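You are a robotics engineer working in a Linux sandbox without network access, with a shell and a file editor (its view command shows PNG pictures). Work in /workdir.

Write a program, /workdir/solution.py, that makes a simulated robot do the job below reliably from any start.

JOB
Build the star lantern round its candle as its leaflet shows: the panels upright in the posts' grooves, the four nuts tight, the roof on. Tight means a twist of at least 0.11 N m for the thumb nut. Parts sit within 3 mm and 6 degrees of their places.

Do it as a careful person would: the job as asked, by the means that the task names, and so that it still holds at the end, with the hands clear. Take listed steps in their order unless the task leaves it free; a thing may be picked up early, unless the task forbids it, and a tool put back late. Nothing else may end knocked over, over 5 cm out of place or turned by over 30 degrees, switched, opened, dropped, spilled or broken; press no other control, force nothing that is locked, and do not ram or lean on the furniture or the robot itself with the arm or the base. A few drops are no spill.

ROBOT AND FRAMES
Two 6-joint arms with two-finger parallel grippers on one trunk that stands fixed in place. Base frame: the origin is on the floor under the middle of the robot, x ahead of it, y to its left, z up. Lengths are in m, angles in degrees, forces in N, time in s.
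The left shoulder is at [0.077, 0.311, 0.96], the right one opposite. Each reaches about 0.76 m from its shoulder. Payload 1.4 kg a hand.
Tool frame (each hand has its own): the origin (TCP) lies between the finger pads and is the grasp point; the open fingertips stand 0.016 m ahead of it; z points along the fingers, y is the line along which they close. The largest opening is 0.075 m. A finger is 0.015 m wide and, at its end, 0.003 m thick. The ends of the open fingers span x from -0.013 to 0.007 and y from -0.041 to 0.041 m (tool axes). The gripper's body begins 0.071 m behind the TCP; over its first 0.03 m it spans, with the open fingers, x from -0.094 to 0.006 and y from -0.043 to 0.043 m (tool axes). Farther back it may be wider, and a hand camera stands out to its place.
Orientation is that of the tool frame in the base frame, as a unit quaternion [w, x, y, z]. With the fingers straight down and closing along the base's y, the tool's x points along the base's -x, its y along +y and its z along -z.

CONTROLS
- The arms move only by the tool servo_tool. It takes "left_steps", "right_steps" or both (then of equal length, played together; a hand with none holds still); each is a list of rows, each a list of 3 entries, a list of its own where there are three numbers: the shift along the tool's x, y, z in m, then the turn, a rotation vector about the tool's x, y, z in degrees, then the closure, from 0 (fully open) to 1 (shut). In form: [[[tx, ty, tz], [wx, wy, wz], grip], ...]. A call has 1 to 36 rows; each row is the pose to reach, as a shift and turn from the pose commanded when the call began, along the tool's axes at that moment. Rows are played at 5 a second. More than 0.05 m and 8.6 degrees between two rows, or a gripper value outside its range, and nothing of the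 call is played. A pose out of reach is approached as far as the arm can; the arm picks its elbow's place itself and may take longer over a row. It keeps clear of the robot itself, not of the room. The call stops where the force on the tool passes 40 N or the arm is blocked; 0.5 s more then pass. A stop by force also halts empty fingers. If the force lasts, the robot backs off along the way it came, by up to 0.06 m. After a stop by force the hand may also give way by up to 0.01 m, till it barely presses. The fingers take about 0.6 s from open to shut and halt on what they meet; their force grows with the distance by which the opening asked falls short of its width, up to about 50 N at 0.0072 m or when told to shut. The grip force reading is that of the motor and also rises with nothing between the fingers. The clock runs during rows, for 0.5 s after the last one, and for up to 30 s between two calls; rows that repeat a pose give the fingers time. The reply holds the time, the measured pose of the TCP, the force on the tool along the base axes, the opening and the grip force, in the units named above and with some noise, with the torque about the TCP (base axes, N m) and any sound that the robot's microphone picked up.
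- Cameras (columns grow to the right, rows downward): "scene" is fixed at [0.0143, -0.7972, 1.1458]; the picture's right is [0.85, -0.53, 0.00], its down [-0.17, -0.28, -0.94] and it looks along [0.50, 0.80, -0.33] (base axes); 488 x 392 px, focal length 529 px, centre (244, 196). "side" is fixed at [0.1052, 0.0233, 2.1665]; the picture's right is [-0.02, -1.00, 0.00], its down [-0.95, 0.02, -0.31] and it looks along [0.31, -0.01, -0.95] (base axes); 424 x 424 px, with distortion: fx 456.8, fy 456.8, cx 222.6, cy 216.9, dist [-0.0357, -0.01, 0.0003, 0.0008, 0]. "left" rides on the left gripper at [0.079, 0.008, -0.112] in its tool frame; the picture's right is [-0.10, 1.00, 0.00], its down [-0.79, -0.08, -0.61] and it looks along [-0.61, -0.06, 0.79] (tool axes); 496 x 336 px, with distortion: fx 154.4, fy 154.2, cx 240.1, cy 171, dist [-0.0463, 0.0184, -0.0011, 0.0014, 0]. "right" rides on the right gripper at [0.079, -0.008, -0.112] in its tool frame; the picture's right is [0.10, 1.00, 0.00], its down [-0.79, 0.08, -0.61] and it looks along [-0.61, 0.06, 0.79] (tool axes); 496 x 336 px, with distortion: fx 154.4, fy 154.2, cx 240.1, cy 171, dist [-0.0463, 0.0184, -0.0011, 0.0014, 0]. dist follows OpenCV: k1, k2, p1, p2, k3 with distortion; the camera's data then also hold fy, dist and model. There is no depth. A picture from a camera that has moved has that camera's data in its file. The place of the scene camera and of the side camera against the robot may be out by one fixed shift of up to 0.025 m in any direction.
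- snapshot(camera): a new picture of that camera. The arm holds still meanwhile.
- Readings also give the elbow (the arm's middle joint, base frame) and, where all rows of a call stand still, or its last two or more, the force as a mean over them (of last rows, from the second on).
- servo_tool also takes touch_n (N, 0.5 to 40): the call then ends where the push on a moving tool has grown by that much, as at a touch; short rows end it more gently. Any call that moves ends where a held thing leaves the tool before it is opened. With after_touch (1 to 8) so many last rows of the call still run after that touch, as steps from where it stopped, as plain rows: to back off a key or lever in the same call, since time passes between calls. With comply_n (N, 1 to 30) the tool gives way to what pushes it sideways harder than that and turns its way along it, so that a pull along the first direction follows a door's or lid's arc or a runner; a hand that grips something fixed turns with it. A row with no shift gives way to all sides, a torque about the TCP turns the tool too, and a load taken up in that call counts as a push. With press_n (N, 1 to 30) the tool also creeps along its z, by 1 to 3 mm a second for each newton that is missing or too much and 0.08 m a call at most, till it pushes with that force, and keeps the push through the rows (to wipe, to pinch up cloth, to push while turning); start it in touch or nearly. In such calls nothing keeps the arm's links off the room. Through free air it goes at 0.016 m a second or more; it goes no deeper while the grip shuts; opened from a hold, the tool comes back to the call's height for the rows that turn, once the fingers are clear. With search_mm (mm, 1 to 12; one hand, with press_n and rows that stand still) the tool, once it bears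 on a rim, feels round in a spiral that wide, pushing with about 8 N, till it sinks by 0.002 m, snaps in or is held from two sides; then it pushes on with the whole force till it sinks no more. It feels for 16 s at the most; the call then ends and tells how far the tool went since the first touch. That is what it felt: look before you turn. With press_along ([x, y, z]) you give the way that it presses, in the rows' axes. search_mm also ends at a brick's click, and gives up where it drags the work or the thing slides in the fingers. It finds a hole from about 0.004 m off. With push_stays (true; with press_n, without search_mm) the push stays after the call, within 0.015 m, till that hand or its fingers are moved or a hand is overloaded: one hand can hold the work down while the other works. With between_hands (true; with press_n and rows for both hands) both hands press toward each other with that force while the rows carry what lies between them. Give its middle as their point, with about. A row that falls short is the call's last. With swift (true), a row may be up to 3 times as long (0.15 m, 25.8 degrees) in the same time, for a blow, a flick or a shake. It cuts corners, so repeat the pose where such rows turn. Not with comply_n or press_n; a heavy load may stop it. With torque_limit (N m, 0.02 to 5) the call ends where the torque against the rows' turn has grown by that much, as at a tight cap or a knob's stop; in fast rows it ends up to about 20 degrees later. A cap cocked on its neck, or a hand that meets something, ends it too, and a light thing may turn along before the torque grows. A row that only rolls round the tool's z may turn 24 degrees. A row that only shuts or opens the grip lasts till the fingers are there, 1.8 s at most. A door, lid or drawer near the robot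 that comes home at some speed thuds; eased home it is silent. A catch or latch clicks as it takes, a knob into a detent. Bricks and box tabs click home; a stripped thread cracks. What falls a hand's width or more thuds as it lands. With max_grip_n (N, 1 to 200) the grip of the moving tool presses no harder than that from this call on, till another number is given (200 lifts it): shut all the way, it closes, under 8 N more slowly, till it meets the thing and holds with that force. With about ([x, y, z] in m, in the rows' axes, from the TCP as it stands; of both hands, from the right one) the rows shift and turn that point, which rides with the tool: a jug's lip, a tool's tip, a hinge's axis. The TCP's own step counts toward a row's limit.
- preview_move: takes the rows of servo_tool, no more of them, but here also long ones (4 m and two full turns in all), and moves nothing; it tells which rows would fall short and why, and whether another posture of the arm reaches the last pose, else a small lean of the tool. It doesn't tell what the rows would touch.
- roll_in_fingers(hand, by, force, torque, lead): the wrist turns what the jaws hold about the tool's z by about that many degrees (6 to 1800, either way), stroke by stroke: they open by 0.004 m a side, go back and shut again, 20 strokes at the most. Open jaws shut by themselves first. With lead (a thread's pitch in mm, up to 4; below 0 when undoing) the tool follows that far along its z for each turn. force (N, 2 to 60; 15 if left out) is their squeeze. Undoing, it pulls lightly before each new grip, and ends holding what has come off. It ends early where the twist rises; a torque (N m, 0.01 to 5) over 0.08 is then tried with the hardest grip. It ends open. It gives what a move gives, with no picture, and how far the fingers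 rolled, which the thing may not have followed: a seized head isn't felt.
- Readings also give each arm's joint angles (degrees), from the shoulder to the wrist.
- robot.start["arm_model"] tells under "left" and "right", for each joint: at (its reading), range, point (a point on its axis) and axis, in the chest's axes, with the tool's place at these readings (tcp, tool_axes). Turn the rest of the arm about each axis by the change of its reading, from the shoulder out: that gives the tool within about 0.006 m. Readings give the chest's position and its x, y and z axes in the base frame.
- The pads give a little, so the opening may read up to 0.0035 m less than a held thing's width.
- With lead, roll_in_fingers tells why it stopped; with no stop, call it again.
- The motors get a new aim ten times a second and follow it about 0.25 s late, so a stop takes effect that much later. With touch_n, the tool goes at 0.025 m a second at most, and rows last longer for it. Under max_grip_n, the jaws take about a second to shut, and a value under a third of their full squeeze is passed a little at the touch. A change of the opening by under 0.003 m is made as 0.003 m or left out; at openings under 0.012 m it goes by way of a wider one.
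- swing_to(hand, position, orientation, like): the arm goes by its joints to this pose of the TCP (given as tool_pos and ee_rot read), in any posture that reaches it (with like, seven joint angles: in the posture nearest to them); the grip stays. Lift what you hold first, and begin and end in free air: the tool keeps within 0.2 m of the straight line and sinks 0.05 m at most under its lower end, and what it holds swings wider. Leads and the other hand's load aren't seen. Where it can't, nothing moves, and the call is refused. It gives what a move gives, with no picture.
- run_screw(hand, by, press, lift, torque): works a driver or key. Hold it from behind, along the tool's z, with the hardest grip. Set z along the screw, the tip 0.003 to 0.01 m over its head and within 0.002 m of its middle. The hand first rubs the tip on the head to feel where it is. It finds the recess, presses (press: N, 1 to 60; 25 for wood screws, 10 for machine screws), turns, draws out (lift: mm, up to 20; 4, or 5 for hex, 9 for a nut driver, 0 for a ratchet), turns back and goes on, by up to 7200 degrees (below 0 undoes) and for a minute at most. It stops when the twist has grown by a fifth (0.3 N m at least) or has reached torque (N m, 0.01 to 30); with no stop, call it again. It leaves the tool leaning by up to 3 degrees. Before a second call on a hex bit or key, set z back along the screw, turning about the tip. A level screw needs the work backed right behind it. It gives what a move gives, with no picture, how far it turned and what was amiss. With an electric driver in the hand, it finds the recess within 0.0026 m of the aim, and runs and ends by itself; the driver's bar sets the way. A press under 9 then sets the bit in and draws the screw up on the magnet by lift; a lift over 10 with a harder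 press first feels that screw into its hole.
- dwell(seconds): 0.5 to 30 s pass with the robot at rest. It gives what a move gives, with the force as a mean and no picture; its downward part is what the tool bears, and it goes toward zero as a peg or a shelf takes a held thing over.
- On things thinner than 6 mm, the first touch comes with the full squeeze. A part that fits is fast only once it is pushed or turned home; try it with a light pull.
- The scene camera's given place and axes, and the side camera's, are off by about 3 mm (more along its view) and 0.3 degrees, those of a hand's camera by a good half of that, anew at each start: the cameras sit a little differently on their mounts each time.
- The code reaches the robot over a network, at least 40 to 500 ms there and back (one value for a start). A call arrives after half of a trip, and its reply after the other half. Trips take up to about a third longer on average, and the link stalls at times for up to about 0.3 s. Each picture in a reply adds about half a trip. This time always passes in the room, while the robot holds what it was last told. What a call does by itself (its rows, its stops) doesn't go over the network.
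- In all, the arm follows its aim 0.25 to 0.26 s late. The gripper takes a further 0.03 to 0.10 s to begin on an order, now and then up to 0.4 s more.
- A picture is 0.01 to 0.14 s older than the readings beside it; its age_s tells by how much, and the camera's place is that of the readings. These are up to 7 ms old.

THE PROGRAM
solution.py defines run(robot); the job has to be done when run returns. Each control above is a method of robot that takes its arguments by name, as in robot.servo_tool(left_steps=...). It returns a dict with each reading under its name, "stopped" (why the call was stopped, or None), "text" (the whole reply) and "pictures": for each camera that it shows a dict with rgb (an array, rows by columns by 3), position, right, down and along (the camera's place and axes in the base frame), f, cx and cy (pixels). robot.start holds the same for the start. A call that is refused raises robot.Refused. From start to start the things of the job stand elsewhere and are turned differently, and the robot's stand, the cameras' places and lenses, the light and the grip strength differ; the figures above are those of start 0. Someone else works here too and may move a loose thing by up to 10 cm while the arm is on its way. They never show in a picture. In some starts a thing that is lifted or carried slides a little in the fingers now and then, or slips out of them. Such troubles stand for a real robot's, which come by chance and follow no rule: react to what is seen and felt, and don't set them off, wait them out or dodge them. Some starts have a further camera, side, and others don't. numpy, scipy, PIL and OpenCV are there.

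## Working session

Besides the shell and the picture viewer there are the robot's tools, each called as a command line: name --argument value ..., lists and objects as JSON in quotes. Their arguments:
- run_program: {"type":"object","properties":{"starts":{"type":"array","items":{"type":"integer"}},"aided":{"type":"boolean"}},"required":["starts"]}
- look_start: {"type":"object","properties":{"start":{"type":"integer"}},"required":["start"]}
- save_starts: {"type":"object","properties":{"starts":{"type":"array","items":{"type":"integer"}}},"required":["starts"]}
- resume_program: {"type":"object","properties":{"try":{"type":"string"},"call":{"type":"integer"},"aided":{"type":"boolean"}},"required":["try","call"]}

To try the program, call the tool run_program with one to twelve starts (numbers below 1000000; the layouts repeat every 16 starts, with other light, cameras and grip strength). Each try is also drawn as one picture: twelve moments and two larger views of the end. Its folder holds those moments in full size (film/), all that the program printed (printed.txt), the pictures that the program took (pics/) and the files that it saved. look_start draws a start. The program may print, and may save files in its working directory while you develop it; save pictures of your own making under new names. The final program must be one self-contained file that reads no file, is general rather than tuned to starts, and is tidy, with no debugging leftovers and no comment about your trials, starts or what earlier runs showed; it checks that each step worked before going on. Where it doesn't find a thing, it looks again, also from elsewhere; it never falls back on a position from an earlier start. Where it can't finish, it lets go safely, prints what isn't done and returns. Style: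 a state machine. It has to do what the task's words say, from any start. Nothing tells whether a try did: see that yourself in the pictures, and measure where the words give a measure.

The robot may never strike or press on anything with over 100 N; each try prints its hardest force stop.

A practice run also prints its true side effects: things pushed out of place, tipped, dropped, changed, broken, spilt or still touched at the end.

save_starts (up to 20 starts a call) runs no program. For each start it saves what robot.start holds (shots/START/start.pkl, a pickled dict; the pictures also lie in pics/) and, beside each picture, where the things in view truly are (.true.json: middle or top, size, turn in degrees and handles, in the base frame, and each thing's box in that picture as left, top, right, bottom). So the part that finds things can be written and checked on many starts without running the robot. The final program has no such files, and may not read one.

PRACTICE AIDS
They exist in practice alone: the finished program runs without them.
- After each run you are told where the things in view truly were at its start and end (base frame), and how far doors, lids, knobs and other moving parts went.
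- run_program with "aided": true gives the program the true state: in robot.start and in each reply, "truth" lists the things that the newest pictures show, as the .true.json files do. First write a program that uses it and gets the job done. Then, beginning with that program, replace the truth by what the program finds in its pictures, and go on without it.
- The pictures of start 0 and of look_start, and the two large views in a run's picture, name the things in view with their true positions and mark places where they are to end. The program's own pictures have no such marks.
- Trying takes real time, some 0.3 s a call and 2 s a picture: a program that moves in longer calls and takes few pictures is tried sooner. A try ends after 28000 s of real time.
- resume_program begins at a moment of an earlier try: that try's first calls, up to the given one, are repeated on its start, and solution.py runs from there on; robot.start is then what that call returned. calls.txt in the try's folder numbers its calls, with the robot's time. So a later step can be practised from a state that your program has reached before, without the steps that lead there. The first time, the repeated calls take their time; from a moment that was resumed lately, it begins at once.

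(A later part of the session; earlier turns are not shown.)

run_program --starts '[82,83,85,95,84,92,94,80,86,87,93,89]' --aided false

```text
start 82: the program ran to its end; ended at 3142 s after 1218 calls; force stops 0; side effects: none; picture: runs/018_start82/film.png
truly, at the start (base frame, m): lantern base middle [0.505, 0.02, 0.807], turned -90.0 degrees; candle cup middle [0.326, 0.25, 0.757], turned -21.0 degrees; battery candle middle [0.615, 0.444, 0.756], turned 9.0 degrees; grooved post middle [0.465, 0.21, 0.791], turned -90.0 degrees; star panel middle [0.464, 0.32, 0.793], turned -90.0 degrees; grooved post middle [0.465, 0.15, 0.791], turned 0.0 degrees; star panel middle [0.506, 0.32, 0.793], turned -90.0 degrees; grooved post middle [0.54, 0.21, 0.791], turned -90.0 degrees; star panel middle [0.548, 0.32, 0.793], turned -90.0 degrees; grooved post middle [0.54, 0.15, 0.791], turned -180.0 degrees; star panel middle [0.59, 0.32, 0.793], turned -90.0 degrees; top frame middle [0.555, -0.27, 0.762], turned -90.0 degrees; lantern roof middle [0.424, -0.239, 0.771], turned 10.0 degrees; thumb nut middle [0.325, 0.122, 0.757], turned -109.0 degrees; thumb nut middle [0.438, -0.31, 0.757], turned 167.0 degrees; thumb nut middle [0.46, -0.075, 0.757], turned 167.0 degrees
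truly, at the end (base frame, m): lantern base middle [0.354, 0.011, 0.807], turned -103.0 degrees; candle cup middle [0.354, 0.011, 0.771], turned -66.0 degrees; battery candle middle [0.355, 0.011, 0.786], turned -92.0 degrees; grooved post middle [0.322, 0.062, 0.805], turned -104.0 degrees; star panel middle [0.364, 0.053, 0.807], turned -14.0 degrees; grooved post middle [0.302, -0.02, 0.805], turned -13.0 degrees; star panel middle [0.313, 0.022, 0.807], turned -103.0 degrees; grooved post middle [0.404, 0.043, 0.805], turned 166.0 degrees; star panel middle [0.344, -0.029, 0.807], turned 167.0 degrees; grooved post middle [0.384, -0.039, 0.805], turned 76.0 degrees; star panel middle [0.395, 0.002, 0.807], turned -104.0 degrees; top frame middle [0.354, 0.012, 0.852], turned -13.0 degrees; lantern roof middle [0.354, 0.013, 0.871], turned -104.0 degrees; thumb nut middle [0.404, 0.043, 0.864], turned -122.0 degrees; thumb nut middle [0.385, -0.039, 0.864], turned -177.0 degrees; thumb nut middle [0.303, -0.02, 0.864], turned 178.0 degrees

start 83: the program ran to its end; ended at 2550 s after 1161 calls; force stops 0; side effects: none; picture: runs/018_start83/film.png
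truly, at the start (base frame, m): lantern base middle [0.522, 0.017, 0.807], turned -17.0 degrees; candle cup middle [0.299, 0.091, 0.755], turned -144.0 degrees; battery candle middle [0.393, 0.315, 0.769], turned 117.0 degrees; grooved post middle [0.464, 0.177, 0.791], turned -89.0 degrees; star panel middle [0.461, 0.287, 0.793], turned -89.0 degrees; grooved post middle [0.465, 0.117, 0.791], turned 1.0 degrees; star panel middle [0.503, 0.287, 0.793], turned -89.0 degrees; grooved post middle [0.539, 0.178, 0.791], turned -89.0 degrees; star panel middle [0.545, 0.288, 0.793], turned -89.0 degrees; grooved post middle [0.54, 0.118, 0.791], turned -179.0 degrees; star panel middle [0.587, 0.289, 0.793], turned -89.0 degrees; top frame middle [0.563, -0.302, 0.762], turned -89.0 degrees; lantern roof middle [0.329, -0.203, 0.771], turned 108.0 degrees; thumb nut middle [0.335, -0.317, 0.757], turned 55.0 degrees; thumb nut middle [0.471, -0.131, 0.757], turned -86.0 degrees; thumb nut middle [0.468, -0.215, 0.757], turned 101.0 degrees
truly, at the end (base frame, m): lantern base middle [0.372, 0.05, 0.807], turned -95.0 degrees; candle cup middle [0.372, 0.05, 0.771], turned -86.0 degrees; battery candle middle [0.371, 0.051, 0.786], turned 147.0 degrees; grooved post middle [0.334, 0.095, 0.805], turned -95.0 degrees; star panel middle [0.331, 0.053, 0.807], turned -95.0 degrees; grooved post middle [0.327, 0.011, 0.805], turned -5.0 degrees; star panel middle [0.375, 0.092, 0.807], turned -5.0 degrees; grooved post middle [0.418, 0.088, 0.805], turned 175.0 degrees; star panel middle [0.368, 0.008, 0.807], turned -5.0 degrees; grooved post middle [0.411, 0.004, 0.805], turned 85.0 degrees; star panel middle [0.414, 0.047, 0.807], turned -95.0 degrees; top frame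 middle [0.373, 0.051, 0.852], turned -5.0 degrees; lantern roof middle [0.373, 0.05, 0.871], turned -5.0 degrees; thumb nut middle [0.418, 0.088, 0.864], turned -13.0 degrees; thumb nut middle [0.41, 0.004, 0.864], turned -94.0 degrees; thumb nut middle [0.334, 0.095, 0.864], turned 82.0 degrees

start 85: the program ran to its end; ended at 2757 s after 1250 calls; force stops 0; side effects: none; picture: runs/018_start85/film.png
truly, at the start (base frame, m): lantern base middle [0.526, 0.139, 0.807], turned -142.0 degrees; candle cup middle [0.365, 0.05, 0.757], turned -27.0 degrees; battery candle middle [0.401, 0.133, 0.769], turned 63.0 degrees; grooved post middle [0.515, 0.31, 0.791], turned -90.0 degrees; star panel middle [0.514, 0.42, 0.793], turned -90.0 degrees; grooved post middle [0.515, 0.25, 0.791], turned 0.0 degrees; star panel middle [0.556, 0.42, 0.793], turned -90.0 degrees; grooved post middle [0.59, 0.31, 0.791], turned -90.0 degrees; star panel middle [0.598, 0.42, 0.793], turned -90.0 degrees; grooved post middle [0.59, 0.25, 0.791], turned -180.0 degrees; star panel middle [0.64, 0.42, 0.793], turned -90.0 degrees; top frame middle [0.605, -0.17, 0.762], turned -90.0 degrees; lantern roof middle [0.381, -0.195, 0.771], turned 75.0 degrees; thumb nut middle [0.463, 0.319, 0.757], turned -124.0 degrees; thumb nut middle [0.343, 0.143, 0.751], turned -126.0 degrees; thumb nut middle [0.505, -0.122, 0.757], turned -153.0 degrees
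truly, at the end (base frame, m): lantern base middle [0.416, 0.12, 0.807], turned 170.0 degrees; candle cup middle [0.416, 0.121, 0.771], turned -16.0 degrees; battery candle middle [0.416, 0.121, 0.786], turned 50.0 degrees; grooved post middle [0.382, 0.169, 0.805], turned -99.0 degrees; star panel middle [0.374, 0.128, 0.807], turned -100.0 degrees; grooved post middle [0.465, 0.155, 0.805], turned 170.0 degrees; star panel middle [0.423, 0.162, 0.807], turned -10.0 degrees; grooved post middle [0.367, 0.086, 0.805], turned -10.0 degrees; star panel middle [0.457, 0.113, 0.807], turned -100.0 degrees; grooved post middle [0.45, 0.072, 0.805], turned 80.0 degrees; star panel middle [0.408, 0.079, 0.807], turned 170.0 degrees; top frame middle [0.416, 0.121, 0.852], turned -10.0 degrees; lantern roof middle [0.416, 0.121, 0.871], turned 80.0 degrees; thumb nut middle [0.465, 0.155, 0.864], turned -161.0 degrees; thumb nut middle [0.382, 0.169, 0.864], turned 164.0 degrees; thumb nut middle [0.45, 0.072, 0.864], turned 147.0 degrees

start 95: the program ran to its end; ended at 2819 s after 1135 calls; force stops 0; side effects: none; picture: runs/018_start95/film.png
truly, at the start (base frame, m): lantern base middle [0.503, -0.072, 0.807], turned -92.0 degrees; candle cup middle [0.426, 0.256, 0.757], turned 138.0 degrees; battery candle middle [0.523, 0.196, 0.769], turned -92.0 degrees; grooved post middle [0.522, 0.153, 0.791], turned -89.0 degrees; star panel middle [0.52, 0.263, 0.793], turned -89.0 degrees; grooved post middle [0.523, 0.093, 0.791], turned 1.0 degrees; star panel middle [0.562, 0.263, 0.793], turned -89.0 degrees; grooved post middle [0.597, 0.154, 0.791], turned -89.0 degrees; star panel middle [0.604, 0.264, 0.793], turned -89.0 degrees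; grooved post middle [0.598, 0.094, 0.791], turned -179.0 degrees; star panel middle [0.646, 0.264, 0.793], turned -89.0 degrees; top frame middle [0.617, -0.326, 0.762], turned -89.0 degrees; lantern roof middle [0.381, -0.336, 0.771], turned 4.0 degrees; thumb nut middle [0.503, -0.197, 0.757], turned 156.0 degrees; thumb nut middle [0.455, 0.044, 0.757], turned 167.0 degrees; thumb nut middle [0.403, -0.438, 0.748], turned -123.0 degrees
truly, at the end (base frame, m): lantern base middle [0.422, 0.134, 0.807], turned -106.0 degrees; candle cup middle [0.422, 0.134, 0.771], turned 98.0 degrees; battery candle middle [0.422, 0.134, 0.786], turned -73.0 degrees; grooved post middle [0.394, 0.187, 0.805], turned -106.0 degrees; star panel middle [0.382, 0.147, 0.807], turned -107.0 degrees; grooved post middle [0.37, 0.106, 0.805], turned -16.0 degrees; star panel middle [0.434, 0.175, 0.807], turned -17.0 degrees; grooved post middle [0.474, 0.163, 0.805], turned 164.0 degrees; star panel middle [0.462, 0.123, 0.807], turned -106.0 degrees; grooved post middle [0.451, 0.082, 0.805], turned 74.0 degrees; star panel middle [0.409, 0.094, 0.807], turned 164.0 degrees; top frame middle [0.422, 0.134, 0.852], turned -17.0 degrees; lantern roof middle [0.423, 0.135, 0.871], turned 73.0 degrees; thumb nut middle [0.451, 0.082, 0.864], turned 155.0 degrees; thumb nut middle [0.393, 0.186, 0.864], turned 142.0 degrees; thumb nut middle [0.474, 0.163, 0.864], turned -115.0 degrees

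start 84: the program ran to its end; ended at 2661 s after 1188 calls; force stops 0; side effects: none; picture: runs/018_start84/film.png
truly, at the start (base frame, m): lantern base middle [0.475, 0.14, 0.807], turned 151.0 degrees; candle cup middle [0.45, -0.07, 0.757], turned -8.0 degrees; battery candle middle [0.363, 0.113, 0.769], turned 91.0 degrees; grooved post middle [0.512, 0.313, 0.791], turned -90.0 degrees; star panel middle [0.511, 0.423, 0.793], turned -90.0 degrees; grooved post middle [0.512, 0.253, 0.791], turned 0.0 degrees; star panel middle [0.553, 0.423, 0.793], turned -90.0 degrees; grooved post middle [0.587, 0.313, 0.791], turned -90.0 degrees; star panel middle [0.595, 0.423, 0.793], turned -90.0 degrees; grooved post middle [0.587, 0.253, 0.791], turned 180.0 degrees; star panel middle [0.637, 0.423, 0.793], turned -90.0 degrees; top frame middle [0.601, -0.167, 0.762], turned -90.0 degrees; lantern roof middle [0.411, -0.238, 0.771], turned -88.0 degrees; thumb nut middle [0.414, -0.143, 0.757], turned 160.0 degrees; thumb nut middle [0.525, 0.007, 0.757], turned -149.0 degrees; thumb nut middle [0.564, 0.02, 0.757], turned 47.0 degrees
truly, at the end (base frame, m): lantern base middle [0.411, 0.113, 0.807], turned 173.0 degrees; candle cup middle [0.411, 0.112, 0.771], turned 6.0 degrees; battery candle middle [0.411, 0.112, 0.786], turned 180.0 degrees; grooved post middle [0.374, 0.159, 0.805], turned -97.0 degrees; star panel middle [0.369, 0.118, 0.807], turned -97.0 degrees; grooved post middle [0.457, 0.149, 0.805], turned 173.0 degrees; star panel middle [0.416, 0.154, 0.807], turned -7.0 degrees; grooved post middle [0.364, 0.076, 0.805], turned -7.0 degrees; star panel middle [0.452, 0.108, 0.807], turned -97.0 degrees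; grooved post middle [0.448, 0.066, 0.805], turned 83.0 degrees; star panel middle [0.406, 0.071, 0.807], turned 173.0 degrees; top frame middle [0.411, 0.114, 0.852], turned -97.0 degrees; lantern roof middle [0.411, 0.114, 0.871], turned -96.0 degrees; thumb nut middle [0.364, 0.076, 0.864], turned -103.0 degrees; thumb nut middle [0.457, 0.15, 0.864], turned -161.0 degrees; thumb nut middle [0.447, 0.066, 0.864], turned -20.0 degrees

start 92: the program ran to its end; ended at 2658 s after 1153 calls; force stops 0; side effects: none; picture: runs/018_start92/film.png
truly, at the start (base frame, m): lantern base middle [0.524, -0.116, 0.807], turned -170.0 degrees; candle cup middle [0.305, -0.152, 0.757], turned 130.0 degrees; battery candle middle [0.304, 0.129, 0.769], turned -39.0 degrees; grooved post middle [0.457, 0.102, 0.791], turned -89.0 degrees; star panel middle [0.454, 0.212, 0.793], turned -89.0 degrees; grooved post middle [0.458, 0.042, 0.791], turned 1.0 degrees; star panel middle [0.496, 0.213, 0.793], turned -89.0 degrees; grooved post middle [0.532, 0.104, 0.791], turned -89.0 degrees; star panel middle [0.538, 0.214, 0.793], turned -89.0 degrees; grooved post middle [0.533, 0.044, 0.791], turned -179.0 degrees; star panel middle [0.58, 0.214, 0.793], turned -89.0 degrees; top frame middle [0.555, -0.376, 0.762], turned -89.0 degrees; lantern roof middle [0.447, -0.413, 0.771], turned 169.0 degrees; thumb nut middle [0.345, -0.35, 0.757], turned 34.0 degrees; thumb nut middle [0.385, -0.13, 0.757], turned -70.0 degrees; thumb nut middle [0.372, -0.255, 0.757], turned 106.0 degrees
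truly, at the end (base frame, m): lantern base middle [0.368, 0.036, 0.807], turned -97.0 degrees; candle cup middle [0.368, 0.036, 0.771], turned 141.0 degrees; battery candle middle [0.368, 0.035, 0.786], turned -46.0 degrees; grooved post middle [0.331, 0.083, 0.805], turned -97.0 degrees; star panel middle [0.326, 0.04, 0.807], turned -97.0 degrees; grooved post middle [0.321, -0.001, 0.805], turned -7.0 degrees; star panel middle [0.373, 0.077, 0.807], turned -7.0 degrees; grooved post middle [0.415, 0.072, 0.805], turned 173.0 degrees; star panel middle [0.363, -0.006, 0.807], turned -7.0 degrees; grooved post middle [0.405, -0.011, 0.805], turned 83.0 degrees; star panel middle [0.41, 0.031, 0.807], turned -97.0 degrees; top frame middle [0.367, 0.037, 0.852], turned -7.0 degrees; lantern roof middle [0.367, 0.036, 0.871], turned -7.0 degrees; thumb nut middle [0.415, 0.072, 0.864], turned 161.0 degrees; thumb nut middle [0.321, -0.001, 0.864], turned -70.0 degrees; thumb nut middle [0.332, 0.083, 0.864], turned -2.0 degrees

start 94: the program ran to its end; ended at 3155 s after 1421 calls; force stops 0; side effects: none; picture: runs/018_start94/film.png
truly, at the start (base frame, m): lantern base middle [0.561, -0.124, 0.807], turned 65.0 degrees; candle cup middle [0.406, 0.006, 0.757], turned -148.0 degrees; battery candle middle [0.462, 0.083, 0.769], turned -104.0 degrees; grooved post middle [0.507, 0.136, 0.791], turned -90.0 degrees; star panel middle [0.506, 0.246, 0.793], turned -90.0 degrees; grooved post middle [0.507, 0.076, 0.791], turned 0.0 degrees; star panel middle [0.548, 0.246, 0.793], turned -90.0 degrees; grooved post middle [0.582, 0.136, 0.791], turned -90.0 degrees; star panel middle [0.59, 0.246, 0.793], turned -90.0 degrees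; grooved post middle [0.582, 0.076, 0.791], turned -180.0 degrees; star panel middle [0.632, 0.246, 0.793], turned -90.0 degrees; top frame middle [0.597, -0.344, 0.762], turned -90.0 degrees; lantern roof middle [0.362, -0.362, 0.771], turned 93.0 degrees; thumb nut middle [0.366, -0.139, 0.757], turned 58.0 degrees; thumb nut middle [0.472, -0.334, 0.757], turned 144.0 degrees; thumb nut middle [0.458, -0.296, 0.757], turned -81.0 degrees
truly, at the end (base frame, m): lantern base middle [0.415, 0.104, 0.807], turned 64.0 degrees; candle cup middle [0.416, 0.103, 0.771], turned 166.0 degrees; battery candle middle [0.416, 0.103, 0.786], turned -55.0 degrees; grooved post middle [0.396, 0.16, 0.805], turned -115.0 degrees; star panel middle [0.378, 0.122, 0.807], turned 64.0 degrees; grooved post middle [0.434, 0.047, 0.805], turned 64.0 degrees; star panel middle [0.453, 0.085, 0.807], turned -116.0 degrees; grooved post middle [0.471, 0.123, 0.805], turned 156.0 degrees; star panel middle [0.397, 0.065, 0.807], turned 154.0 degrees; grooved post middle [0.359, 0.084, 0.805], turned -25.0 degrees; star panel middle [0.433, 0.142, 0.807], turned 154.0 degrees; top frame middle [0.416, 0.104, 0.852], turned -116.0 degrees; lantern roof middle [0.416, 0.105, 0.871], turned 154.0 degrees; thumb nut middle [0.359, 0.084, 0.864], turned 149.0 degrees; thumb nut middle [0.471, 0.123, 0.864], turned -157.0 degrees; thumb nut middle [0.395, 0.16, 0.864], turned 23.0 degrees

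start 80: the program ran to its end; ended at 2798 s after 1178 calls; force stops 0; side effects: none; picture: runs/018_start80/film.png
truly, at the start (base frame, m): lantern base middle [0.569, -0.149, 0.807], turned -121.0 degrees; candle cup middle [0.43, -0.051, 0.757], turned -159.0 degrees; battery candle middle [0.412, 0.316, 0.769], turned -164.0 degrees; grooved post middle [0.515, 0.16, 0.791], turned -90.0 degrees; star panel middle [0.514, 0.27, 0.793], turned -90.0 degrees; grooved post middle [0.515, 0.1, 0.791], turned 0.0 degrees; star panel middle [0.556, 0.27, 0.793], turned -90.0 degrees; grooved post middle [0.59, 0.16, 0.791], turned -90.0 degrees; star panel middle [0.598, 0.27, 0.793], turned -90.0 degrees; grooved post middle [0.59, 0.1, 0.791], turned -180.0 degrees; star panel middle [0.64, 0.27, 0.793], turned -90.0 degrees; top frame middle [0.605, -0.32, 0.762], turned -90.0 degrees; lantern roof middle [0.43, -0.422, 0.769], turned -155.0 degrees; thumb nut middle [0.44, -0.296, 0.757], turned 120.0 degrees; thumb nut middle [0.46, -0.118, 0.757], turned -100.0 degrees; thumb nut middle [0.459, 0.073, 0.757], turned 152.0 degrees
truly, at the end (base frame, m): lantern base middle [0.406, 0.116, 0.807], turned -101.0 degrees; candle cup middle [0.406, 0.116, 0.771], turned -161.0 degrees; battery candle middle [0.407, 0.117, 0.786], turned -118.0 degrees; grooved post middle [0.373, 0.166, 0.805], turned -101.0 degrees; star panel middle [0.365, 0.125, 0.807], turned -101.0 degrees; grooved post middle [0.357, 0.083, 0.805], turned -12.0 degrees; star panel middle [0.415, 0.158, 0.807], turned -11.0 degrees; grooved post middle [0.456, 0.15, 0.805], turned 169.0 degrees; star panel middle [0.448, 0.109, 0.807], turned -101.0 degrees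; grooved post middle [0.439, 0.067, 0.805], turned 79.0 degrees; star panel middle [0.399, 0.076, 0.807], turned 169.0 degrees; top frame middle [0.407, 0.117, 0.852], turned -11.0 degrees; lantern roof middle [0.407, 0.117, 0.871], turned -11.0 degrees; thumb nut middle [0.373, 0.166, 0.864], turned 135.0 degrees; thumb nut middle [0.439, 0.067, 0.864], turned -1.0 degrees; thumb nut middle [0.357, 0.083, 0.864], turned 101.0 degrees

start 86: the program ran to its end; ended at 2509 s after 1102 calls; force stops 0; side effects: none; picture: runs/018_start86/film.png
truly, at the start (base frame, m): lantern base middle [0.58, 0.039, 0.807], turned -169.0 degrees; candle cup middle [0.39, 0.339, 0.757], turned -138.0 degrees; battery candle middle [0.394, 0.119, 0.769], turned -48.0 degrees; grooved post middle [0.515, 0.21, 0.791], turned -90.0 degrees; star panel middle [0.514, 0.32, 0.793], turned -90.0 degrees; grooved post middle [0.515, 0.15, 0.791], turned 0.0 degrees; star panel middle [0.556, 0.32, 0.793], turned -90.0 degrees; grooved post middle [0.59, 0.21, 0.791], turned -90.0 degrees; star panel middle [0.598, 0.32, 0.793], turned -90.0 degrees; grooved post middle [0.59, 0.15, 0.791], turned -180.0 degrees; star panel middle [0.64, 0.32, 0.793], turned -90.0 degrees; top frame middle [0.605, -0.27, 0.762], turned -90.0 degrees; lantern roof middle [0.451, -0.232, 0.771], turned 33.0 degrees; thumb nut middle [0.431, -0.336, 0.757], turned 117.0 degrees; thumb nut middle [0.338, -0.105, 0.748], turned 176.0 degrees; thumb nut middle [0.435, -0.058, 0.757], turned 45.0 degrees
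truly, at the end (base frame, m): lantern base middle [0.42, 0.127, 0.807], turned 175.0 degrees; candle cup middle [0.42, 0.127, 0.771], turned -169.0 degrees; battery candle middle [0.421, 0.127, 0.786], turned -46.0 degrees; grooved post middle [0.382, 0.172, 0.805], turned -95.0 degrees; star panel middle [0.379, 0.131, 0.807], turned -95.0 degrees; grooved post middle [0.375, 0.089, 0.805], turned -5.0 degrees; star panel middle [0.424, 0.169, 0.807], turned -5.0 degrees; grooved post middle [0.466, 0.165, 0.805], turned 175.0 degrees; star panel middle [0.462, 0.124, 0.807], turned -95.0 degrees; grooved post middle [0.458, 0.081, 0.805], turned 85.0 degrees; star panel middle [0.416, 0.085, 0.807], turned 175.0 degrees; top frame middle [0.421, 0.128, 0.852], turned -5.0 degrees; lantern roof middle [0.421, 0.128, 0.871], turned 85.0 degrees; thumb nut middle [0.458, 0.082, 0.864], turned 156.0 degrees; thumb nut middle [0.382, 0.173, 0.864], turned 143.0 degrees; thumb nut middle [0.465, 0.165, 0.864], turned -146.0 degrees

start 87: the program ran to its end; ended at 2782 s after 1184 calls; force stops 0; side effects: none; picture: runs/018_start87/film.png
truly, at the start (base frame, m): lantern base middle [0.529, 0.013, 0.807], turned 154.0 degrees; candle cup middle [0.412, 0.388, 0.757], turned -145.0 degrees; battery candle middle [0.379, 0.152, 0.769], turned -154.0 degrees; grooved post middle [0.474, 0.246, 0.791], turned -91.0 degrees; star panel middle [0.476, 0.356, 0.793], turned -91.0 degrees; grooved post middle [0.473, 0.186, 0.791], turned -1.0 degrees; star panel middle [0.518, 0.355, 0.793], turned -91.0 degrees; grooved post middle [0.549, 0.244, 0.791], turned -91.0 degrees; star panel middle [0.56, 0.354, 0.793], turned -91.0 degrees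; grooved post middle [0.548, 0.184, 0.791], turned 179.0 degrees; star panel middle [0.602, 0.353, 0.793], turned -91.0 degrees; top frame middle [0.553, -0.236, 0.762], turned -91.0 degrees; lantern roof middle [0.35, -0.256, 0.771], turned 51.0 degrees; thumb nut middle [0.363, 0.043, 0.757], turned -114.0 degrees; thumb nut middle [0.347, -0.058, 0.757], turned 122.0 degrees; thumb nut middle [0.463, -0.266, 0.757], turned 29.0 degrees
truly, at the end (base frame, m): lantern base middle [0.378, 0.088, 0.807], turned 160.0 degrees; candle cup middle [0.377, 0.089, 0.771], turned 167.0 degrees; battery candle middle [0.377, 0.089, 0.786], turned 147.0 degrees; grooved post middle [0.352, 0.142, 0.805], turned -111.0 degrees; star panel middle [0.338, 0.102, 0.807], turned -110.0 degrees; grooved post middle [0.323, 0.063, 0.805], turned -20.0 degrees; star panel middle [0.392, 0.128, 0.807], turned -19.0 degrees; grooved post middle [0.431, 0.114, 0.805], turned 160.0 degrees; star panel middle [0.417, 0.075, 0.807], turned 71.0 degrees; grooved post middle [0.403, 0.034, 0.805], turned 70.0 degrees; star panel middle [0.363, 0.049, 0.807], turned 160.0 degrees; top frame middle [0.378, 0.089, 0.852], turned -110.0 degrees; lantern roof middle [0.378, 0.089, 0.871], turned 161.0 degrees; thumb nut middle [0.324, 0.063, 0.864], turned -91.0 degrees; thumb nut middle [0.431, 0.114, 0.864], turned 140.0 degrees; thumb nut middle [0.403, 0.035, 0.864], turned -126.0 degrees

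start 93: the program ran to its end; ended at 3028 s after 1327 calls; force stops 0; side effects: none; picture: runs/018_start93/film.png
truly, at the start (base frame, m): lantern base middle [0.509, -0.164, 0.807], turned -96.0 degrees; candle cup middle [0.392, -0.094, 0.757], turned -30.0 degrees; battery candle middle [0.326, 0.243, 0.769], turned -149.0 degrees; grooved post middle [0.465, 0.11, 0.791], turned -90.0 degrees; star panel middle [0.464, 0.22, 0.793], turned -90.0 degrees; grooved post middle [0.465, 0.05, 0.791], turned 0.0 degrees; star panel middle [0.506, 0.22, 0.793], turned -90.0 degrees; grooved post middle [0.54, 0.11, 0.791], turned -90.0 degrees; star panel middle [0.548, 0.22, 0.793], turned -90.0 degrees; grooved post middle [0.54, 0.05, 0.791], turned -180.0 degrees; star panel middle [0.59, 0.22, 0.793], turned -90.0 degrees; top frame middle [0.555, -0.37, 0.762], turned -90.0 degrees; lantern roof middle [0.338, -0.373, 0.771], turned 82.0 degrees; thumb nut middle [0.328, 0.099, 0.757], turned 89.0 degrees; thumb nut middle [0.452, -0.006, 0.757], turned -85.0 degrees; thumb nut middle [0.482, -0.473, 0.748], turned 29.0 degrees
truly, at the end (base frame, m): lantern base middle [0.361, 0.025, 0.807], turned -156.0 degrees; candle cup middle [0.36, 0.025, 0.771], turned -76.0 degrees; battery candle middle [0.36, 0.025, 0.786], turned 117.0 degrees; grooved post middle [0.383, 0.08, 0.805], turned -156.0 degrees; star panel middle [0.345, 0.063, 0.807], turned -156.0 degrees; grooved post middle [0.306, 0.046, 0.805], turned -67.0 degrees; star panel middle [0.399, 0.042, 0.807], turned -67.0 degrees; grooved post middle [0.417, 0.003, 0.805], turned 113.0 degrees; star panel middle [0.377, -0.014, 0.807], turned -156.0 degrees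; grooved post middle [0.34, -0.031, 0.805], turned 23.0 degrees; star panel middle [0.323, 0.007, 0.807], turned -66.0 degrees; top frame middle [0.362, 0.024, 0.852], turned -66.0 degrees; lantern roof middle [0.363, 0.024, 0.871], turned -66.0 degrees; thumb nut middle [0.383, 0.08, 0.864], turned -172.0 degrees; thumb nut middle [0.306, 0.046, 0.864], turned 140.0 degrees; thumb nut middle [0.339, -0.031, 0.864], turned 8.0 degrees

start 89: the program ran to its end; ended at 3022 s after 1301 calls; force stops 0; side effects: none; picture: runs/018_start89/film.png
truly, at the start (base frame, m): lantern base middle [0.498, -0.019, 0.807], turned 95.0 degrees; candle cup middle [0.385, -0.02, 0.757], turned -132.0 degrees; battery candle middle [0.438, 0.251, 0.769], turned 114.0 degrees; grooved post middle [0.514, 0.154, 0.791], turned -91.0 degrees; star panel middle [0.515, 0.264, 0.793], turned -91.0 degrees; grooved post middle [0.513, 0.094, 0.791], turned -1.0 degrees; star panel middle [0.557, 0.263, 0.793], turned -91.0 degrees; grooved post middle [0.589, 0.153, 0.791], turned -91.0 degrees; star panel middle [0.599, 0.263, 0.793], turned -91.0 degrees; grooved post middle [0.588, 0.093, 0.791], turned 179.0 degrees; star panel middle [0.641, 0.262, 0.793], turned -91.0 degrees; top frame middle [0.594, -0.327, 0.762], turned -91.0 degrees; lantern roof middle [0.538, -0.2, 0.771], turned -101.0 degrees; thumb nut middle [0.386, -0.326, 0.757], turned -59.0 degrees; thumb nut middle [0.453, -0.156, 0.757], turned 114.0 degrees; thumb nut middle [0.553, 0.091, 0.757], turned -18.0 degrees
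truly, at the end (base frame, m): lantern base middle [0.416, 0.113, 0.807], turned 74.0 degrees; battery candle middle [0.416, 0.112, 0.786], turned 82.0 degrees; grooved post middle [0.387, 0.165, 0.805], turned -106.0 degrees; star panel middle [0.376, 0.124, 0.807], turned 74.0 degrees; grooved post middle [0.365, 0.084, 0.805], turned -16.0 degrees; star panel middle [0.457, 0.102, 0.807], turned -106.0 degrees; grooved post middle [0.468, 0.143, 0.805], turned 164.0 degrees; star panel middle [0.405, 0.073, 0.807], turned 164.0 degrees; grooved post middle [0.445, 0.061, 0.805], turned 74.0 degrees; star panel middle [0.428, 0.154, 0.807], turned 164.0 degrees; top frame middle [0.416, 0.114, 0.852], turned -16.0 degrees; lantern roof middle [0.416, 0.113, 0.871], turned -106.0 degrees; thumb nut middle [0.468, 0.143, 0.864], turned -137.0 degrees; thumb nut middle [0.445, 0.062, 0.864], turned 117.0 degrees; thumb nut middle [0.387, 0.165, 0.864], turned -97.0 degrees; thumb nut middle [0.364, 0.084, 0.864], turned 115.0 degrees
```

```bash
cd /workdir; for r in runs/018*; do echo "== $r"; awk '/^#/{n=$1} /setback|CRASH|built|not done/{print n, $0}' $r/out.txt | cut -c1-150; done
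```

```text
== runs/018_start80
#953 setback in screw: stopped in row 1 (left hand): the held thing left the tool; the commanded pose is now the measured one
#1176 the lantern is built
== runs/018_start82
#676 setback in screw: stopped in row 1 (left hand): the held thing left the tool; the commanded pose is now the measured one
#1216 the lantern is built
== runs/018_start83
#823 setback in inspect: the nut is not where it was
#1159 the lantern is built
== runs/018_start84
#543 setback in inspect: the nut is not where it was
#981 setback in insert: the nut does not go in
#1186 the lantern is built
== runs/018_start85
#1248 the lantern is built
== runs/018_start86
#255 setback in carry: stopped in row 8 (left hand): the held thing left the tool; the commanded pose is now the measured one
#1100 the lantern is built
== runs/018_start87
#983 setback in carry: stopped in row 10 (right hand): the held thing left the tool; the commanded pose is now the measured one
#1135 setback in carry: stopped in row 13 (right hand): the held thing left the tool; the commanded pose is now the measured one
#1182 the lantern is built
== runs/018_start89
#341 setback in insert: the panel does not go in
#1299 the lantern is built
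== runs/018_start92
#219 setback in insert: the post does not go in
#1151 the lantern is built
== runs/018_start93
#822 setback in take: the nut is not in the fingers
#863 setback in align: the nut is not over its seat
#1040 setback in align: the nut is not over its seat
#1325 the lantern is built
== runs/018_start94
#87 setback in take: the cup is not where it was
#225 setback in take: the right arm finds no way back
#468 setback in insert: the panel does not go in
#810 setback in align: the nut is not over its seat
#1409 the lantern is built
== runs/018_start95
#820 setback in inspect: the nut is not where it was
#1133 the lantern is built
```

```bash
cd /workdir; cat tools/nuts.py; python tools/nuts.py $(cd runs; ls -d 018*) | cut -c1-230
```

```text
# nuts.py run... : one line per nut
import sys,re
for run in sys.argv[1:]:
    print('==',run);o=[];st=''
    for l in open(f'/workdir/runs/{run}/out.txt'):
        if l[0]=='#':
            p=l.split();st=p[4]
            if st=='mount': o.append('\n'+p[0])
            if st=='screw': o.append('S'+(p[6][0] if o and '#' in o[-1] else ''))
            if st=='tighten': o.append(f'|T{p[7][6:]}')
        elif 'look#' in l and st in('screw','tighten'):
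            m=re.search(r'T:nut\[(\S+) (\S+) (\S+)\] yaw(\S+) tilt(\d+) z\[0.(\d+)',l);b=re.search(r'base\[(\S+) (\S+)\] (\S+)',l)
            last=(f"{(m[6]+'0')[1:3]}/{float(m[4]):.0f}" if m else '?')
            if o[-1][0] in 'S|' and ':' not in o[-1]: o[-1]+=':'+last+(f'b{float(b[3]):.0f}' if o[-1][0]=='|' and b else '')
        elif re.match(r'\s+twist#',l):
            m=re.search(r'M\[\S+ \S+ (\S+)\].*gap(\S+)',l)
            o.append((f'g{m[2]} ' if o[-1][0]=='|' else '')+str(round(float(m[1])*100)))
        elif re.match(r'\s+turn#',l):
            m=re.search(r'row (\d+).*?(torque|left the|force)',l);g=re.search(r'gap(\S+)',l)
            if m: o[-1]+=f'!{m[2][0]}{m[1]}'
            if abs(float(g[1])-16.3)>.7: o[-1]+=f'g{g[1]}'
        elif l.startswith('setback') and st in('screw','tighten','mount'): o.append('<'+l[11:60].strip()+'>')
    print(*o)
== 018_start80

#558 Sl:?g17.3 S:? S:? S:? S:? S:? S:? S:? S:? S:? S:? |T2441:?b87 g16.0 4 5 16 14 12 9 8 11 12 8 14 16 11 9 14 12 13 13 17 18 14 17 15 26 
#715 Sl:?g17.5 S:? S:? S:? S:? S:? S:? S:? S:? S:? S:? |T2439:?b84 g16.0 16 15 16 16 14 14 17 18 17 20 18 19 10 16 16 18 15 17 21 21 19 16 20 15 20 16 18 21 19 15 21 21 23 18 18 21 
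#871 Sl:? S:? S:? S:? S:? S:? S:? S:? S:? S:? S:?g14.7 <screw: stopped in row 1 (left hand): the held thi> 
#963 Sl:?g17.3 |T2661:?b80 g16.5 -2 -3 0 10 9 24 29 
#1046 Sl:? S:? S:? S:? S:? S:? S:? S:? S:? S:?g17.3 |T2338:?b80 g17.0 17 21 16 13 10 6 5 0 -2 2 -2 14 19 24 26
== 018_start82

#603 Sl:? S:? S:? S:? S:? S:? S:? S:? S:? S:? S:? <screw: stopped in row 1 (left hand): the held thi> 
#685 Sl:?g17.3 |T2734:?b86 g16.8 14 20 22 20 13 18 14 17 16 10 6 2 1 -4 1 8 5 16 9 13 7 12 12 12 10 11 13 13 11 14 19 12 11 16 12 14 16 13 13 11 15 14 17 14 16 17 16 14 16 19 25 24 26 
#788 Sl:? S:? S:? S:? S:? S:? S:? S:? S:? S:?!t14 |T2157:?b80 g16.5 0 -4 -4 2 5 8 5 7 8 14 15 15 12 16 19 16 11 16 20 18 18 20 19 19 26 
#939 Sr:? S:? S:? S:? S:? S:? S:? S:? S:? S:?g17.3 |T2279:?b78 g16.5 23 24 21 24 26 
#1076 Sl:? S:? S:? S:? S:? S:? S:? S:? S:? S:? S:?!t16g17.5 |T2410:?b76 g16.5 28
== 018_start83

#600 Sl:?g17.2 S:?g17.2 S:? S:? S:? S:? S:? S:? S:? S:?!t17 |T2192:?b-3 g15.6 6 15 17 22 26 
#729 Sl:? S:? S:? S:? S:? S:? S:? S:? S:? S:? S:? |T2439:?b-5 g16.0 6 19 22 20 27 
#872 Sl:? S:? S:? S:? S:? S:? S:? S:? S:? S:? S:?g17.2 |T2505:?b-5 g16.8 4 5 3 -5 -1 17 20 22 23 23 24 
#1010 Sl:? S:? S:? S:? S:? S:? S:? S:? S:? S:?g17.2 |T2278:?b-5 g16.8 16 19 22 14 16 12 12 15 8 4 6 -1 -2 9 20 19 22 24 26
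== 018_start84

#582 Sl:? S:? S:? S:? S:? S:? S:? S:? S:? S:?g17.1 S:?!t7 |T2296:?b89 g16.7 7 7 6 4 5 6 8 18 24 22 25 24 
#730 Sl:? S:? S:? S:? S:? S:? S:? S:? S:? S:? S:? |T2438:?b88 g16.7 20 28 
#858 Sl:?g17.5 S:?g17.5 S:? S:? S:? S:? S:? S:? S:? S:? S:? |T2438:?b88 g16.0 10 14 19 22 25 23 29 
#1043 Sl:? S:? S:? S:? S:? S:? S:? S:? S:? S:?g17.1 S:?!t7 |T2295:?b88 g16.7 10 12 7 5 6 6 15 12 15 17 17 14 19 19 22 12 20 15 21 24 24 31
== 018_start85

#638 Sl:? S:? S:? S:? S:? S:? S:? S:? S:? S:?!t15 |T2178:?b0 g16.6 15 15 12 16 20 18 12 22 22 17 25 20 24 
#776 Sl:? S:? S:? S:? S:? S:? S:? S:? S:? S:?g17.2 |T2278:?b-1 g16.8 19 21 22 25 25 28 
#899 Sl:? S:? S:? S:? S:? S:? S:? S:? S:? S:?!t17 |T2205:?b-1 g16.8 13 8 13 15 12 10 14 5 2 -2 2 13 11 16 19 17 21 21 23 20 
#1049 Sl:? S:? S:? S:? S:? S:? S:? S:? S:? S:?g17.2 S:?g17.2 |T2504:?b-6 g16.8 19 23 22 15 20 18 21 16 14 17 11 7 8 2 4 -5 6 10 9 12 10 13 9 21 13 15 13 19 14 16 15 17 17 20 17 17 16 16 16 20 18 22 18 17 18 14 17 17 21 19 14 22 23
== 018_start86

#577 Sl:? S:? S:? S:? S:? S:? S:? S:? S:? S:?!t16 |T2184:?b-2 g16.0 19 20 21 22 18 24 
#697 Sl:? S:? S:? S:? S:? S:? S:? S:? S:? S:?!t18g17.2 |T2208:?b-3 g16.4 6 6 2 8 14 12 15 18 16 18 20 19 24 25 
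#827 Sl:?g17.2 S:? S:? S:? S:? S:? S:? S:? S:? S:?!t15 |T2177:?b-4 g16.8 14 16 17 17 24 21 20 19 17 19 22 24 
#971 Sl:? S:? S:? S:? S:? S:? S:? S:? S:? S:?!t15 |T2181:?b-5 g16.4 16 14 19 14 18 21 21 19 23 23
== 018_start87

#623 Sl:? S:? S:? S:? S:? S:? S:? S:? S:? S:?!t16 |T2184:?b72 g16.5 14 18 13 16 22 18 20 22 21 22 
#747 Sl:? S:? S:? S:? S:? S:? S:? S:? S:? S:? |T2338:?b70 g16.7 4 1 1 -1 -1 6 16 22 21 25 26 
#872 Sl:? S:? S:? S:? S:? S:? S:? S:? S:? S:?!t16 |T2131:?b69 g16.0 15 18 20 18 21 15 16 21 24 22 23 
#1026 Sl:?g17.4 S:?g17.4 S:? S:? S:? S:? S:? S:? S:? S:? S:? |T2436:?b69 g16.0 28
== 018_start89

#600 Sl:? S:? S:? S:? S:? S:? S:? S:? S:? S:?!t16 |T2187:?b-4 g16.0 11 15 6 12 14 12 16 15 17 20 17 19 23 22 23 
#733 Sl:? S:? S:? S:? S:? S:? S:? S:? S:? S:?!t18 |T2212:?b-6 g16.7 14 16 12 15 10 13 12 15 11 12 9 7 -2 -3 5 8 21 23 27 
#880 Sl:?g17.3 S:? S:? S:? S:? S:?g17.3 S:?g17.7 S:? S:? S:? S:? S:? S:? S:? S:?g17.3 S:?g17.3 S:? S:? S:? S:? S:?g17.3 S:?g17.3 S:? S:? S:? S:?g17.3 S:? S:? |T2334:?b-17 g16.7 16 19 22 25 22 27 
#1145 Sl:? S:? S:? S:? S:? S:? S:? S:? S:? S:? S:? |T2504:?b-17 g16.7 9 9 5 4 1 9 16 18 17 17 17 18 16 23 18 21 16 22 22
== 018_start92

#596 Sr:? S:? S:? S:? S:? S:? S:? S:? S:? S:?g17.5 S:?!t6 |T2239:?b176 g16.7 14 11 10 8 5 -5 0 6 12 16 22 19 20 20 19 25 
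#741 Sl:? S:? S:? S:? S:? S:? S:? S:? S:? S:?!t18 |T2210:?b173 g16.7 12 10 7 3 1 5 10 15 19 20 19 20 20 21 24 
#872 Sl:? S:? S:? S:? S:? S:? S:? S:? S:? S:?!t15 |T2181:?b172 g16.0 14 17 15 17 15 14 16 16 25 20 20 25 
#1013 Sl:? S:? S:? S:? S:? S:? S:? S:? S:? S:?g17.5 S:? |T2438:?b171 g16.7 22 27
== 018_start93

#580 Sl:? S:? S:? S:? S:? S:? S:? S:? S:? S:? S:? |T2504:?b89 g16.6 11 15 7 10 -1 3 0 7 16 12 19 29 
#705 Sl:? S:? S:? S:? S:? S:? S:? S:? S:? S:?!t22 |T2250:?b88 g16.6 11 18 16 14 7 12 1 5 4 0 8 15 20 22 20 23 13 10 7 16 5 10 8 7 10 10 12 13 5 7 4 
#910 Sr:?g17.4 S:? S:? S:? S:? S:? S:? S:? S:? S:? S:?!t21 |T2472:?b53 g16.3 2 -4 10 13 17 7 15 4 5 2 10 16 9 8 9 9 10 13 6 12 21 25 27 
#1079 Sl:? S:? S:? S:? S:? S:? S:? S:? S:? S:? S:? S:? S:? S:? S:? S:? S:? S:? S:? S:? S:? S:? S:? S:? S:?g17.4 |T2328:?b24 g17.0 21 19 20 22 21 18
== 018_start94

#684 Sl:? S:? S:? S:? S:? S:? S:? S:? S:? S:?!t18 |T2209:?b89 g16.5 17 8 13 13 6 5 8 7 12 12 12 7 6 2 14 15 16 18 15 18 20 20 18 19 19 18 15 20 27 
#854 Sl:? S:? S:? S:? S:?g17.2 S:?g17.4 S:? S:? S:? S:? S:? S:?g17.2 S:?g17.6 S:? S:? S:? S:? S:?g17.2 S:?g17.4 S:? S:? S:? S:?g17.4 S:? S:? S:?g17.4 S:?!t8 |T2183:?b68 g16.5 10 9 1 5 15 19 13 14 16 16 18 22 17 19 19 19 19 21 18 1
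#1127 Sl:? S:? S:? S:? S:? S:? S:? S:? S:? S:?!t16 |T2181:?b65 g15.8 13 14 15 17 20 18 19 23 24 
#1268 Sl:?g17.2 S:?g17.4 S:?g17.4 S:? S:? S:? S:? S:? S:? S:? S:?!t3 |T2216:?b64 g15.8 22 25 24 24 29
== 018_start95

#578 Sl:? S:? S:? S:? S:? S:? S:? S:? S:? S:?!t16 |T2235:?b88 g16.0 13 14 16 16 14 20 20 19 24 21 22 
#713 Sl:?g17.5 S:? S:? S:? S:? S:? S:? S:? S:? S:? S:?!t13 |T2369:?b86 g16.8 11 11 12 13 9 14 12 6 2 -3 10 15 12 22 24 25 21 23 
#861 Sl:? S:? S:? S:? S:? S:? S:? S:? S:? S:?!t26 |T2216:?b77 g16.5 23 28 
#992 Sl:? S:? S:? S:? S:? S:? S:? S:? S:? S:? S:? |T2438:?b76 g16.5 15 16 18 17 20 21 17 19 20 23 28
```

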